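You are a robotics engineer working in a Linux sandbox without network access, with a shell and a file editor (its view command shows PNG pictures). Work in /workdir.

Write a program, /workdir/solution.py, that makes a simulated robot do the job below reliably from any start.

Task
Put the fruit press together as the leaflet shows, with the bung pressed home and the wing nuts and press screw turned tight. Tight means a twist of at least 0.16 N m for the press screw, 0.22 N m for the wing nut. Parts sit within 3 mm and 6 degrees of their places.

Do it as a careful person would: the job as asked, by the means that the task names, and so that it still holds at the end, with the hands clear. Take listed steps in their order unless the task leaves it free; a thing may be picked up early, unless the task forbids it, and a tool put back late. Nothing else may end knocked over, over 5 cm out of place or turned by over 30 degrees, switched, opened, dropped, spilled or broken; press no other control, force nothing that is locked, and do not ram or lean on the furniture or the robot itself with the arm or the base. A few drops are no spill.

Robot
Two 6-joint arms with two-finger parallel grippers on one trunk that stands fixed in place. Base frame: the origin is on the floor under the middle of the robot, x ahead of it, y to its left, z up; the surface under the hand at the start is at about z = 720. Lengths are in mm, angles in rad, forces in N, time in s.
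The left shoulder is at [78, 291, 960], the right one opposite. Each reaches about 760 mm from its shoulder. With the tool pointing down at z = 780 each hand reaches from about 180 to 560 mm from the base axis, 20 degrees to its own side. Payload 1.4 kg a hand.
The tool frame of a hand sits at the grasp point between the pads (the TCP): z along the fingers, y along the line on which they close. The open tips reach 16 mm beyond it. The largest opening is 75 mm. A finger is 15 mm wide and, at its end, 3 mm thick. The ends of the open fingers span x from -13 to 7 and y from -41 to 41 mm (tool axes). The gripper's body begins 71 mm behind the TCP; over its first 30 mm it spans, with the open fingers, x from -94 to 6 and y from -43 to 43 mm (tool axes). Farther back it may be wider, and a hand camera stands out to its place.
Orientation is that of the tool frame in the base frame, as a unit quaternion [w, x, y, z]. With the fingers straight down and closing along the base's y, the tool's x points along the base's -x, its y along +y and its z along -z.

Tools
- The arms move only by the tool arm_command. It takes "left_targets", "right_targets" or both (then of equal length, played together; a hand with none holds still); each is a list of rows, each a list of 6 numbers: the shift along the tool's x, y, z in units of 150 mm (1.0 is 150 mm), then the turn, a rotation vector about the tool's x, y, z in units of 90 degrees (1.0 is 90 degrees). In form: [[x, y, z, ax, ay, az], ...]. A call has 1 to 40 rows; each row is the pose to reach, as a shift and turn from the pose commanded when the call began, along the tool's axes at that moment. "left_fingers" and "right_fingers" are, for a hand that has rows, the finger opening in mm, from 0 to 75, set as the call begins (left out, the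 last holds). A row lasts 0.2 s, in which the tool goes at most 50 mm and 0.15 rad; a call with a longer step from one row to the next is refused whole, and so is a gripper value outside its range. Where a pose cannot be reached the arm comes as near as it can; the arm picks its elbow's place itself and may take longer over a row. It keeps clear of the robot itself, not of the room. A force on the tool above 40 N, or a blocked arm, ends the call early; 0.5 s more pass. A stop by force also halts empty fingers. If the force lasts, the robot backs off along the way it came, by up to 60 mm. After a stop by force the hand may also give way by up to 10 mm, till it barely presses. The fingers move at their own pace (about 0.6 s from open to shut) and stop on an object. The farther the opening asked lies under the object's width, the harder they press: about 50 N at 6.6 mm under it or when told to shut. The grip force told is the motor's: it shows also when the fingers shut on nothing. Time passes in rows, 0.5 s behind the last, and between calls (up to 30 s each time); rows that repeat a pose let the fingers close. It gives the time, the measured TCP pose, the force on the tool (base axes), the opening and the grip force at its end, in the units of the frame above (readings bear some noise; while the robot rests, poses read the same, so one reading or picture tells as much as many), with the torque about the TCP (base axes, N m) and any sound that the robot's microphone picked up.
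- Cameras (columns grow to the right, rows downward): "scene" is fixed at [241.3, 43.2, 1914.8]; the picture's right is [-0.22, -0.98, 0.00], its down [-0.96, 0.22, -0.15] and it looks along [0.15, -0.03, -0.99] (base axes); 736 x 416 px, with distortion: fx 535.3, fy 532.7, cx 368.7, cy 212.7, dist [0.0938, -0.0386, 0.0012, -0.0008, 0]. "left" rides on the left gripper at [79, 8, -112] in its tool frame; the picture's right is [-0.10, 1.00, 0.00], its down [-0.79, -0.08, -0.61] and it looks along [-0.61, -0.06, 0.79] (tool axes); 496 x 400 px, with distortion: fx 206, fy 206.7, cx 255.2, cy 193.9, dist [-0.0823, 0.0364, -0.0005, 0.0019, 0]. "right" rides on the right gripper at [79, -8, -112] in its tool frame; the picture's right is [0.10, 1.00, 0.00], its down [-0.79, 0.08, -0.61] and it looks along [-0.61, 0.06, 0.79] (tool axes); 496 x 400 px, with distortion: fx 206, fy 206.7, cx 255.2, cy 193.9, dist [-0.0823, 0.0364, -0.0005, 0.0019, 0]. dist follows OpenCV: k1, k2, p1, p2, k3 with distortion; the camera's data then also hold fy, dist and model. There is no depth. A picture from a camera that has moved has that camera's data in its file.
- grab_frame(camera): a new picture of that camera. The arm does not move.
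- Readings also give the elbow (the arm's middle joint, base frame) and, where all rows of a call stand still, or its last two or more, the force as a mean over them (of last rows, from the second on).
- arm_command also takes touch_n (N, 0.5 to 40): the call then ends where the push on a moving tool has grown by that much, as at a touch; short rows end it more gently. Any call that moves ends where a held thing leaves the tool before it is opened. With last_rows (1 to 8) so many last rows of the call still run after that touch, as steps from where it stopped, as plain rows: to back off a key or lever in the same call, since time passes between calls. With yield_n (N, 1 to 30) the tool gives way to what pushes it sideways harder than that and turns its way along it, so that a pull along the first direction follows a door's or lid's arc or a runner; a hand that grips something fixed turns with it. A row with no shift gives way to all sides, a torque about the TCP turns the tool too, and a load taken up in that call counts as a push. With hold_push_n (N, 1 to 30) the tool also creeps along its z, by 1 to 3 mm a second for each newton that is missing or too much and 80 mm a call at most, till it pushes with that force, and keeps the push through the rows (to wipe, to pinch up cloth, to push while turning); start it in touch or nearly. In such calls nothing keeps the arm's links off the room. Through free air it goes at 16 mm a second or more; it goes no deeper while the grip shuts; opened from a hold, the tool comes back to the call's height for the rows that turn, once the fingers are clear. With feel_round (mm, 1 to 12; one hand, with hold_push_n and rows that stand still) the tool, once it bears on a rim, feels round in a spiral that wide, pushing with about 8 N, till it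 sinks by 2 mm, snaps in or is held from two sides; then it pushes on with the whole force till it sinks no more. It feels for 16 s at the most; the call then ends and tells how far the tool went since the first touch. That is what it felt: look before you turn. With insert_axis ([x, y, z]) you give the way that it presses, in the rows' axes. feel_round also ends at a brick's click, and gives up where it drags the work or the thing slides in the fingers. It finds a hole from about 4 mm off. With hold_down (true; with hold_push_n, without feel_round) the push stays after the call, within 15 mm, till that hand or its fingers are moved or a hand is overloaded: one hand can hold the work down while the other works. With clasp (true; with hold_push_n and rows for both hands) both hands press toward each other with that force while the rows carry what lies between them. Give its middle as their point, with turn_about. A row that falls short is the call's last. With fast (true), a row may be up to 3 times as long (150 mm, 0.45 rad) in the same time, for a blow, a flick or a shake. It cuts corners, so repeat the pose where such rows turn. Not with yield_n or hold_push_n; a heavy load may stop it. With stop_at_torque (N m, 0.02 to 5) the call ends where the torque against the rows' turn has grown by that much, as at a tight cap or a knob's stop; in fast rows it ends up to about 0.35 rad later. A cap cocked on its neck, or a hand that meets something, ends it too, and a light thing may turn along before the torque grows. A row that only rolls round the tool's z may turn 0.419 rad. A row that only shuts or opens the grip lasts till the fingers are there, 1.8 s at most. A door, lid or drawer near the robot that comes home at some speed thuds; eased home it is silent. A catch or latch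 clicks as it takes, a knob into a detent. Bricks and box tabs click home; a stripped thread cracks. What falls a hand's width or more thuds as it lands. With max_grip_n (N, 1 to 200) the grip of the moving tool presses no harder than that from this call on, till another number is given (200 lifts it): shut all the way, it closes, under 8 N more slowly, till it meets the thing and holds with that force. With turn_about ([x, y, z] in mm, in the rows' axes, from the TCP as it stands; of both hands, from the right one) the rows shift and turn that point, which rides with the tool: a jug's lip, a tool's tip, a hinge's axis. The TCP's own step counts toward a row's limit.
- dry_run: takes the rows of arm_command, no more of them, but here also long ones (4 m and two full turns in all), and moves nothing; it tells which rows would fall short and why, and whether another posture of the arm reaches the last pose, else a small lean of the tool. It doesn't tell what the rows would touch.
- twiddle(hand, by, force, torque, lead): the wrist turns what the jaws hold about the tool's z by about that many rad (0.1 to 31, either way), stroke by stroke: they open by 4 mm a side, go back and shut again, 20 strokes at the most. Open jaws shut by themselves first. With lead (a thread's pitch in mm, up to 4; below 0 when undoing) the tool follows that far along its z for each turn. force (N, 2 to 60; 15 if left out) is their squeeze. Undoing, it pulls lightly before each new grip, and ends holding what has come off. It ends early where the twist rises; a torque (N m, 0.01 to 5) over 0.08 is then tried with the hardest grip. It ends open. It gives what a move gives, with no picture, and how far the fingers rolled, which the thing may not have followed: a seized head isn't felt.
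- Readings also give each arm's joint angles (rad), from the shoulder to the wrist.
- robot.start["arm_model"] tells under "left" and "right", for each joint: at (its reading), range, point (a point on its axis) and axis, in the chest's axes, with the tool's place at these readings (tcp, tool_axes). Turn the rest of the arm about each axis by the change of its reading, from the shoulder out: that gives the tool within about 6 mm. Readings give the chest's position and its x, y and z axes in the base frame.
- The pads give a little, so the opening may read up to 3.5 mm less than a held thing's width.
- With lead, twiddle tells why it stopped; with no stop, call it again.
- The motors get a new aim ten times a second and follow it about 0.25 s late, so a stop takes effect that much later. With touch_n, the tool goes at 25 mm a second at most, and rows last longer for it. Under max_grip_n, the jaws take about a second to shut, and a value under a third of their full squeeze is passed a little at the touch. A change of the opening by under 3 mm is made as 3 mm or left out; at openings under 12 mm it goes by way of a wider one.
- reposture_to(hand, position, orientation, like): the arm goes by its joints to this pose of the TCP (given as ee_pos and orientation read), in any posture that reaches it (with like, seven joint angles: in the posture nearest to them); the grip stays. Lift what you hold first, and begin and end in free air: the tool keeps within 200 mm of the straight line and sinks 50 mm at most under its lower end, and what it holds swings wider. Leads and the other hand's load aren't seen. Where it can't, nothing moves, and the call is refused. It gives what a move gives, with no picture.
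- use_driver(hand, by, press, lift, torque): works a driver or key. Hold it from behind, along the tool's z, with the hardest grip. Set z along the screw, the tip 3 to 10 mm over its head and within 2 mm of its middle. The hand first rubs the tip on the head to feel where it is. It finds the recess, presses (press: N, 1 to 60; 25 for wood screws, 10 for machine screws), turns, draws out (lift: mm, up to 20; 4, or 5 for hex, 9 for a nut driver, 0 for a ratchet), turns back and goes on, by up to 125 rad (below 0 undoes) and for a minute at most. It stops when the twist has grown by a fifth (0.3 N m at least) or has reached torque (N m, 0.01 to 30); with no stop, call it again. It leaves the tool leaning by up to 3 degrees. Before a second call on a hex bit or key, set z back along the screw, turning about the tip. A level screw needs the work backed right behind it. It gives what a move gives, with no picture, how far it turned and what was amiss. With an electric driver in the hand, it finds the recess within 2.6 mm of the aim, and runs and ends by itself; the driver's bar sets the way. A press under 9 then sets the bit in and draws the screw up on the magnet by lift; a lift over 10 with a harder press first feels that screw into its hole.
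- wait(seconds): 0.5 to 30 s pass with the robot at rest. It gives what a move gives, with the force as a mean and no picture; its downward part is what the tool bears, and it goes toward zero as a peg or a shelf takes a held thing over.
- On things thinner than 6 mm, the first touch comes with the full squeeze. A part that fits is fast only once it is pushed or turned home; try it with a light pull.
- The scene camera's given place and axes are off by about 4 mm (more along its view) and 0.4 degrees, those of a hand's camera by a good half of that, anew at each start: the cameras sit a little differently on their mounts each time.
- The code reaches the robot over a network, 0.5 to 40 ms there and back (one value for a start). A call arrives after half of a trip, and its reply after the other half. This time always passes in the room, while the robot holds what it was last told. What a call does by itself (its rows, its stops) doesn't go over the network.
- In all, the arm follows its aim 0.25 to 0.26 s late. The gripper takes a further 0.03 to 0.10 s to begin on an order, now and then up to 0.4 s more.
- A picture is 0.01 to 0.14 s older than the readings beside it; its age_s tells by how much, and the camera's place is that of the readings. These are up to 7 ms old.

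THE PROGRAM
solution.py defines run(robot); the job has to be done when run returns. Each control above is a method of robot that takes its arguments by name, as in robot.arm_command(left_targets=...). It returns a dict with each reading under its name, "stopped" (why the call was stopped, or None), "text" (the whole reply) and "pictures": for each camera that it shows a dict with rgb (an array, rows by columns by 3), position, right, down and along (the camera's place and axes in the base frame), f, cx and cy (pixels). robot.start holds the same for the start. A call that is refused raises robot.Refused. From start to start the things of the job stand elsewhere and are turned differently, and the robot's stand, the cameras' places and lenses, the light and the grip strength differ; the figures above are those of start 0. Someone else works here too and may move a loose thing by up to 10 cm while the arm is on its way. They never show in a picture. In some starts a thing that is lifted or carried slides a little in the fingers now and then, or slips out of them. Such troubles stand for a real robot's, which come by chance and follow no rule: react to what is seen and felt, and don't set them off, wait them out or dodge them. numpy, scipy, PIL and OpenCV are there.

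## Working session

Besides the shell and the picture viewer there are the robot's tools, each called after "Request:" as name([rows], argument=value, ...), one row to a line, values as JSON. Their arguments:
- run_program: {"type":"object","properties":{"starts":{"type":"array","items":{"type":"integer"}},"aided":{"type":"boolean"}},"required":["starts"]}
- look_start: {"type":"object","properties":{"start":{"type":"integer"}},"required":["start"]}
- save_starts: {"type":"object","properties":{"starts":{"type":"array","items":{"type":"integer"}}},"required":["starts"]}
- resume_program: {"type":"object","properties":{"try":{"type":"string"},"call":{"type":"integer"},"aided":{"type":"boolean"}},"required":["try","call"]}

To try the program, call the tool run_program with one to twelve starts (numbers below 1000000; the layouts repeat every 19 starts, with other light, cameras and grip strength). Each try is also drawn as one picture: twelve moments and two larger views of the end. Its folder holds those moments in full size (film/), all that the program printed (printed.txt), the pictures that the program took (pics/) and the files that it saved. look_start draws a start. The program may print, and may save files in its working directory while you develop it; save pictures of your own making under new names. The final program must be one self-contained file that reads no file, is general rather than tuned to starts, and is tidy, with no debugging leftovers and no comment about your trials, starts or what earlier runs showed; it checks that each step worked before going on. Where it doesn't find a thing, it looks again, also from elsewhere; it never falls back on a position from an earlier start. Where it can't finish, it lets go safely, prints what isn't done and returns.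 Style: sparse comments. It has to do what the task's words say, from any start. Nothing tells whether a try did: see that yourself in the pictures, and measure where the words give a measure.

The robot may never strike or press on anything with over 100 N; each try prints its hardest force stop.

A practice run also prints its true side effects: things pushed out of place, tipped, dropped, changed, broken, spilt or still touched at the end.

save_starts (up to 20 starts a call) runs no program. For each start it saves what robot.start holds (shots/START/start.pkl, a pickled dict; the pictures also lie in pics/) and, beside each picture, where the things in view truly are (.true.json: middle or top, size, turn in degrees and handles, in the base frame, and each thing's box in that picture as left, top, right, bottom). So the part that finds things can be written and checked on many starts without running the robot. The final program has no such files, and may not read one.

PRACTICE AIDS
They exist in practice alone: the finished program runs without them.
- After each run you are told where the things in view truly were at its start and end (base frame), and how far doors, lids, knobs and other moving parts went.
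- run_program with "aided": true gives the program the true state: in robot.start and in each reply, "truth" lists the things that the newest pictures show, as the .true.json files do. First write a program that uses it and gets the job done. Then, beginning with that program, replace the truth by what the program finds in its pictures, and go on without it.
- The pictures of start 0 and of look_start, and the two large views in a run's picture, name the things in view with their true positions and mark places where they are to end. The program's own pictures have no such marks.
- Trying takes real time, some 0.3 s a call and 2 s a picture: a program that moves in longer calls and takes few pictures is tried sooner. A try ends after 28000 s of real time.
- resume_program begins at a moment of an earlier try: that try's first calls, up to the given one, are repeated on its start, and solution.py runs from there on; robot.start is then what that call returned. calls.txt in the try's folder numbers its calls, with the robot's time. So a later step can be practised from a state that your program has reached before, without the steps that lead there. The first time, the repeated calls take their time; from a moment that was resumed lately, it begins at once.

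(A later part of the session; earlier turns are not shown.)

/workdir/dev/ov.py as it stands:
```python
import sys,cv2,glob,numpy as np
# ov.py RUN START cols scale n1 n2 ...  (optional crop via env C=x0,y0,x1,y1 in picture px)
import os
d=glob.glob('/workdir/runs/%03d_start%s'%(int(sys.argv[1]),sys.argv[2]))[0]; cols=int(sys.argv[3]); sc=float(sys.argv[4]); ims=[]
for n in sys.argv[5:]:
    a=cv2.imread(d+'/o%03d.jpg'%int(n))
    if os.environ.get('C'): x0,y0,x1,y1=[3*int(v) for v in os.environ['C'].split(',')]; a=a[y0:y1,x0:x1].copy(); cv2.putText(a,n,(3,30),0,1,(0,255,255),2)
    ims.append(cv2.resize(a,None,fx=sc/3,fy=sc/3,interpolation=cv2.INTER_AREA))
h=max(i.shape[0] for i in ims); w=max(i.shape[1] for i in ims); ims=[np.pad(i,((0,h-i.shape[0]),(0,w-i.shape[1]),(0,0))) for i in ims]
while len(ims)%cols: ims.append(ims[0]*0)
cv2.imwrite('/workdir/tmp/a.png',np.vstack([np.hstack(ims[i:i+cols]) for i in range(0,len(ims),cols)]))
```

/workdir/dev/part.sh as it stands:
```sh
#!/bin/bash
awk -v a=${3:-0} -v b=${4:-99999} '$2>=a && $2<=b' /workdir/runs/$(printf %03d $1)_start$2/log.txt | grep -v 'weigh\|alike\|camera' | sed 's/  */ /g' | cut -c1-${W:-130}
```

Request:
run_program(starts=[17,0,4,5,13,18])

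```text
start 17: the program ran to its end; ended at 1794 s after 1088 calls; force stops 0; side effects: none; picture: runs/053_start17/film.png
truly, at the start (base frame, mm): strainer disc middle [385.0, 473.0, 730.0], turned -127.0 degrees; basket cage middle [528.0, 244.0, 756.0], turned 131.0 degrees; stave middle [496.0, -132.0, 773.0], turned 0.0 degrees; stave middle [496.0, -174.0, 773.0], turned 0.0 degrees; stave middle [496.0, -216.0, 773.0], turned 0.0 degrees; stave middle [496.0, -258.0, 773.0], turned 0.0 degrees; stave middle [540.0, -132.0, 773.0], turned 0.0 degrees; stave middle [540.0, -174.0, 773.0], turned 0.0 degrees; stave middle [540.0, -216.0, 773.0], turned 0.0 degrees; stave middle [540.0, -258.0, 773.0], turned 0.0 degrees; stave middle [584.0, -132.0, 773.0], turned 0.0 degrees; stave middle [584.0, -174.0, 773.0], turned 0.0 degrees; stave middle [584.0, -216.0, 773.0], turned 0.0 degrees; stave middle [584.0, -258.0, 773.0], turned 0.0 degrees; press ram middle [347.0, 200.0, 764.0], turned -1.0 degrees; cross beam middle [367.0, 12.0, 733.0], turned -85.0 degrees
truly, at the end (base frame, mm): strainer disc middle [495.0, 60.0, 756.0], turned -128.0 degrees; basket cage middle [495.0, 60.0, 782.0], turned 90.0 degrees; stave middle [481.0, 5.0, 795.0], turned -105.0 degrees; stave middle [510.0, 114.0, 795.0], turned -105.0 degrees; stave middle [441.0, 74.0, 795.0], turned -15.0 degrees; stave middle [480.0, 114.0, 795.0], turned -75.0 degrees; stave middle [510.0, 5.0, 795.0], turned -74.0 degrees; stave middle [535.0, 20.0, 795.0], turned -45.0 degrees; stave middle [455.0, 99.0, 795.0], turned -46.0 degrees; stave middle [535.0, 99.0, 795.0], turned 45.0 degrees; stave middle [456.0, 20.0, 795.0], turned 45.0 degrees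; stave middle [549.0, 74.0, 795.0], turned 15.0 degrees; stave middle [441.0, 45.0, 795.0], turned 15.0 degrees; press ram middle [496.0, 60.0, 810.0], turned -7.0 degrees; cross beam middle [496.0, 61.0, 887.0], turned -90.0 degrees; wing nut middle [495.0, -40.0, 900.0], turned 162.0 degrees
The press is put together.

start 0: the program ran to its end; ended at 2103 s after 1291 calls; force stops 0; side effects: none; picture: runs/053_start0/film.png
truly, at the start (base frame, mm): strainer disc middle [441.0, 482.0, 730.0], turned 161.0 degrees; basket cage middle [520.0, 337.0, 756.0], turned -175.0 degrees; stave middle [496.0, -82.0, 773.0], turned 0.0 degrees; stave middle [496.0, -124.0, 773.0], turned 0.0 degrees; stave middle [496.0, -166.0, 773.0], turned 0.0 degrees; stave middle [496.0, -208.0, 773.0], turned 0.0 degrees; stave middle [540.0, -82.0, 773.0], turned 0.0 degrees; stave middle [540.0, -124.0, 773.0], turned 0.0 degrees; stave middle [540.0, -166.0, 773.0], turned 0.0 degrees; stave middle [540.0, -208.0, 773.0], turned 0.0 degrees; stave middle [584.0, -82.0, 773.0], turned 0.0 degrees; stave middle [584.0, -124.0, 773.0], turned 0.0 degrees; stave middle [584.0, -166.0, 773.0], turned 0.0 degrees; stave middle [584.0, -208.0, 773.0], turned 0.0 degrees; press ram middle [365.0, 327.0, 764.0], turned 0.0 degrees; cross beam middle [363.0, 99.0, 733.0], turned -90.0 degrees
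truly, at the end (base frame, mm): basket cage middle [495.0, 109.0, 782.0], turned 90.0 degrees; stave middle [534.0, 149.0, 795.0], turned 45.0 degrees; stave middle [480.0, 56.0, 795.0], turned -105.0 degrees; stave middle [549.0, 95.0, 795.0], turned -15.0 degrees; stave middle [441.0, 124.0, 795.0], turned -15.0 degrees; stave middle [549.0, 124.0, 795.0], turned 16.0 degrees; stave middle [509.0, 164.0, 795.0], turned 75.0 degrees; stave middle [480.0, 164.0, 795.0], turned -75.0 degrees; stave middle [510.0, 55.0, 795.0], turned -75.0 degrees; stave middle [455.0, 70.0, 795.0], turned 45.0 degrees; stave middle [441.0, 95.0, 795.0], turned 15.0 degrees; stave middle [534.0, 70.0, 795.0], turned -45.0 degrees; stave middle [455.0, 149.0, 795.0], turned -45.0 degrees; press ram middle [496.0, 108.0, 810.0], turned 2.0 degrees; cross beam middle [496.0, 109.0, 887.0], turned 90.0 degrees; wing nut middle [495.0, 210.0, 900.0], turned -146.0 degrees
The press is put together.

start 4: the program ran to its end; ended at 1940 s after 1224 calls; force stops 0; side effects: none; picture: runs/053_start4/film.png
truly, at the start (base frame, mm): strainer disc middle [349.0, 371.0, 730.0], turned -91.0 degrees; basket cage middle [533.0, 215.0, 756.0], turned 143.0 degrees; stave middle [496.0, -182.0, 773.0], turned 0.0 degrees; stave middle [496.0, -224.0, 773.0], turned 0.0 degrees; stave middle [496.0, -266.0, 773.0], turned 0.0 degrees; stave middle [496.0, -308.0, 773.0], turned 0.0 degrees; stave middle [540.0, -182.0, 773.0], turned 0.0 degrees; stave middle [540.0, -224.0, 773.0], turned 0.0 degrees; stave middle [540.0, -266.0, 773.0], turned 0.0 degrees; stave middle [540.0, -308.0, 773.0], turned 0.0 degrees; stave middle [584.0, -182.0, 773.0], turned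 0.0 degrees; stave middle [584.0, -224.0, 773.0], turned 0.0 degrees; stave middle [584.0, -266.0, 773.0], turned 0.0 degrees; stave middle [584.0, -308.0, 773.0], turned 0.0 degrees; press ram middle [346.0, 218.0, 764.0], turned -96.0 degrees; cross beam middle [343.0, 1.0, 733.0], turned -74.0 degrees
truly, at the end (base frame, mm): strainer disc middle [494.0, 10.0, 756.0], turned -93.0 degrees; basket cage middle [495.0, 9.0, 782.0], turned 90.0 degrees; stave middle [510.0, 64.0, 795.0], turned -105.0 degrees; stave middle [480.0, -45.0, 795.0], turned -105.0 degrees; stave middle [455.0, 49.0, 795.0], turned -45.0 degrees; stave middle [534.0, -31.0, 795.0], turned -45.0 degrees; stave middle [549.0, -5.0, 795.0], turned -15.0 degrees; stave middle [441.0, 24.0, 795.0], turned -15.0 degrees; stave middle [481.0, 63.0, 795.0], turned -75.0 degrees; stave middle [509.0, -45.0, 795.0], turned -75.0 degrees; stave middle [535.0, 49.0, 795.0], turned 45.0 degrees; stave middle [455.0, -30.0, 795.0], turned 45.0 degrees; stave middle [549.0, 24.0, 795.0], turned 15.0 degrees; stave middle [441.0, -5.0, 795.0], turned 15.0 degrees; press ram middle [495.0, 9.0, 810.0], turned -95.0 degrees; cross beam middle [495.0, 9.0, 887.0], turned -90.0 degrees
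The press is put together.

start 5: the program ran to its end; ended at 2360 s after 1458 calls; force stops 0; side effects: none; picture: runs/053_start5/film.png
truly, at the start (base frame, mm): strainer disc middle [430.0, 418.0, 730.0], turned -109.0 degrees; basket cage middle [547.0, 212.0, 756.0], turned -69.0 degrees; stave middle [496.0, -182.0, 773.0], turned 0.0 degrees; stave middle [496.0, -224.0, 773.0], turned 0.0 degrees; stave middle [496.0, -266.0, 773.0], turned 0.0 degrees; stave middle [496.0, -308.0, 773.0], turned 0.0 degrees; stave middle [540.0, -182.0, 773.0], turned 0.0 degrees; stave middle [540.0, -224.0, 773.0], turned 0.0 degrees; stave middle [540.0, -266.0, 773.0], turned 0.0 degrees; stave middle [540.0, -308.0, 773.0], turned 0.0 degrees; stave middle [584.0, -182.0, 773.0], turned 0.0 degrees; stave middle [584.0, -224.0, 773.0], turned 0.0 degrees; stave middle [584.0, -266.0, 773.0], turned 0.0 degrees; stave middle [584.0, -308.0, 773.0], turned 0.0 degrees; press ram middle [373.0, 242.0, 764.0], turned 11.0 degrees; cross beam middle [382.0, 51.0, 733.0], turned -112.0 degrees
truly, at the end (base frame, mm): strainer disc middle [495.0, 11.0, 756.0], turned -105.0 degrees; basket cage middle [495.0, 10.0, 782.0], turned -90.0 degrees; stave middle [480.0, -44.0, 795.0], turned -105.0 degrees; stave middle [509.0, 64.0, 795.0], turned -105.0 degrees; stave middle [441.0, 25.0, 795.0], turned -15.0 degrees; stave middle [509.0, -45.0, 795.0], turned -75.0 degrees; stave middle [549.0, -5.0, 795.0], turned -15.0 degrees; stave middle [481.0, 64.0, 795.0], turned -75.0 degrees; stave middle [534.0, -30.0, 795.0], turned -45.0 degrees; stave middle [456.0, 50.0, 795.0], turned -45.0 degrees; stave middle [535.0, 50.0, 795.0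], turned 45.0 degrees; stave middle [455.0, -30.0, 795.0], turned 45.0 degrees; stave middle [549.0, 24.0, 795.0], turned 15.0 degrees; stave middle [441.0, -4.0, 795.0], turned 15.0 degrees; press ram middle [496.0, 9.0, 810.0], turned 9.0 degrees; cross beam middle [495.0, 11.0, 887.0], turned -90.0 degrees
The press is put together.

start 13: the program ran to its end; ended at 1940 s after 1158 calls; force stops 0; side effects: none; picture: runs/053_start13/film.png
truly, at the start (base frame, mm): strainer disc middle [314.0, 374.0, 730.0], turned 41.0 degrees; basket cage middle [517.0, 433.0, 756.0], turned 154.0 degrees; stave middle [496.0, -82.0, 773.0], turned 0.0 degrees; stave middle [496.0, -124.0, 773.0], turned 0.0 degrees; stave middle [496.0, -166.0, 773.0], turned 0.0 degrees; stave middle [496.0, -208.0, 773.0], turned 0.0 degrees; stave middle [540.0, -82.0, 773.0], turned 0.0 degrees; stave middle [540.0, -124.0, 773.0], turned 0.0 degrees; stave middle [540.0, -166.0, 773.0], turned 0.0 degrees; stave middle [540.0, -208.0, 773.0], turned 0.0 degrees; stave middle [584.0, -82.0, 773.0], turned 0.0 degrees; stave middle [584.0, -124.0, 773.0], turned 0.0 degrees; stave middle [584.0, -166.0, 773.0], turned 0.0 degrees; stave middle [584.0, -208.0, 773.0], turned 0.0 degrees; press ram middle [570.0, 225.0, 764.0], turned 26.0 degrees; cross beam middle [395.0, 77.0, 733.0], turned 94.0 degrees
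truly, at the end (base frame, mm): basket cage middle [495.0, 110.0, 782.0], turned 90.0 degrees; stave middle [535.0, 150.0, 795.0], turned 45.0 degrees; stave middle [441.0, 125.0, 795.0], turned -15.0 degrees; stave middle [480.0, 164.0, 795.0], turned -75.0 degrees; stave middle [549.0, 124.0, 795.0], turned 15.0 degrees; stave middle [509.0, 164.0, 795.0], turned 75.0 degrees; stave middle [480.0, 56.0, 795.0], turned -105.0 degrees; stave middle [510.0, 56.0, 795.0], turned -75.0 degrees; stave middle [455.0, 70.0, 795.0], turned 45.0 degrees; stave middle [441.0, 96.0, 795.0], turned 15.0 degrees; stave middle [534.0, 70.0, 795.0], turned -46.0 degrees; stave middle [455.0, 151.0, 795.0], turned -45.0 degrees; press ram middle [492.0, 107.0, 810.0], turned 147.0 degrees; cross beam middle [494.0, 110.0, 887.0], turned 90.0 degrees; wing nut middle [495.0, 210.0, 900.0], turned 4.0 degrees; wing nut middle [495.0, 10.0, 900.0], turned 161.0 degrees
The press is put together.

start 18: the program ran to its end; ended at 1954 s after 1192 calls; force stops 0; side effects: none; picture: runs/053_start18/film.png
truly, at the start (base frame, mm): strainer disc middle [319.0, 338.0, 730.0], turned -144.0 degrees; basket cage middle [515.0, 285.0, 756.0], turned -147.0 degrees; stave middle [496.0, -232.0, 773.0], turned 0.0 degrees; stave middle [496.0, -274.0, 773.0], turned 0.0 degrees; stave middle [496.0, -316.0, 773.0], turned 0.0 degrees; stave middle [496.0, -358.0, 773.0], turned 0.0 degrees; stave middle [540.0, -232.0, 773.0], turned 0.0 degrees; stave middle [540.0, -274.0, 773.0], turned 0.0 degrees; stave middle [540.0, -316.0, 773.0], turned 0.0 degrees; stave middle [540.0, -358.0, 773.0], turned 0.0 degrees; stave middle [584.0, -232.0, 773.0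], turned 0.0 degrees; stave middle [584.0, -274.0, 773.0], turned 0.0 degrees; stave middle [584.0, -316.0, 773.0], turned 0.0 degrees; stave middle [584.0, -358.0, 773.0], turned 0.0 degrees; press ram middle [341.0, 142.0, 764.0], turned -6.0 degrees; cross beam middle [367.0, -157.0, 733.0], turned 87.0 degrees
truly, at the end (base frame, mm): strainer disc middle [496.0, -40.0, 756.0], turned -139.0 degrees; basket cage middle [495.0, -40.0, 782.0], turned 90.0 degrees; stave middle [510.0, 14.0, 795.0], turned -105.0 degrees; stave middle [549.0, -55.0, 795.0], turned -15.0 degrees; stave middle [481.0, -94.0, 795.0], turned 75.0 degrees; stave middle [441.0, -54.0, 795.0], turned -165.0 degrees; stave middle [510.0, -94.0, 795.0], turned 105.0 degrees; stave middle [534.0, -79.0, 795.0], turned -45.0 degrees; stave middle [456.0, 0.0, 795.0], turned -45.0 degrees; stave middle [481.0, 14.0, 795.0], turned 105.0 degrees; stave middle [535.0, -1.0, 795.0], turned 45.0 degrees; stave middle [455.0, -80.0, 795.0], turned 45.0 degrees; stave middle [441.0, -25.0, 795.0], turned -15.0 degrees; stave middle [549.0, -26.0, 795.0], turned 15.0 degrees; press ram middle [495.0, -40.0, 810.0], turned -11.0 degrees; cross beam middle [495.0, -39.0, 887.0], turned 90.0 degrees
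The press is put together.
```

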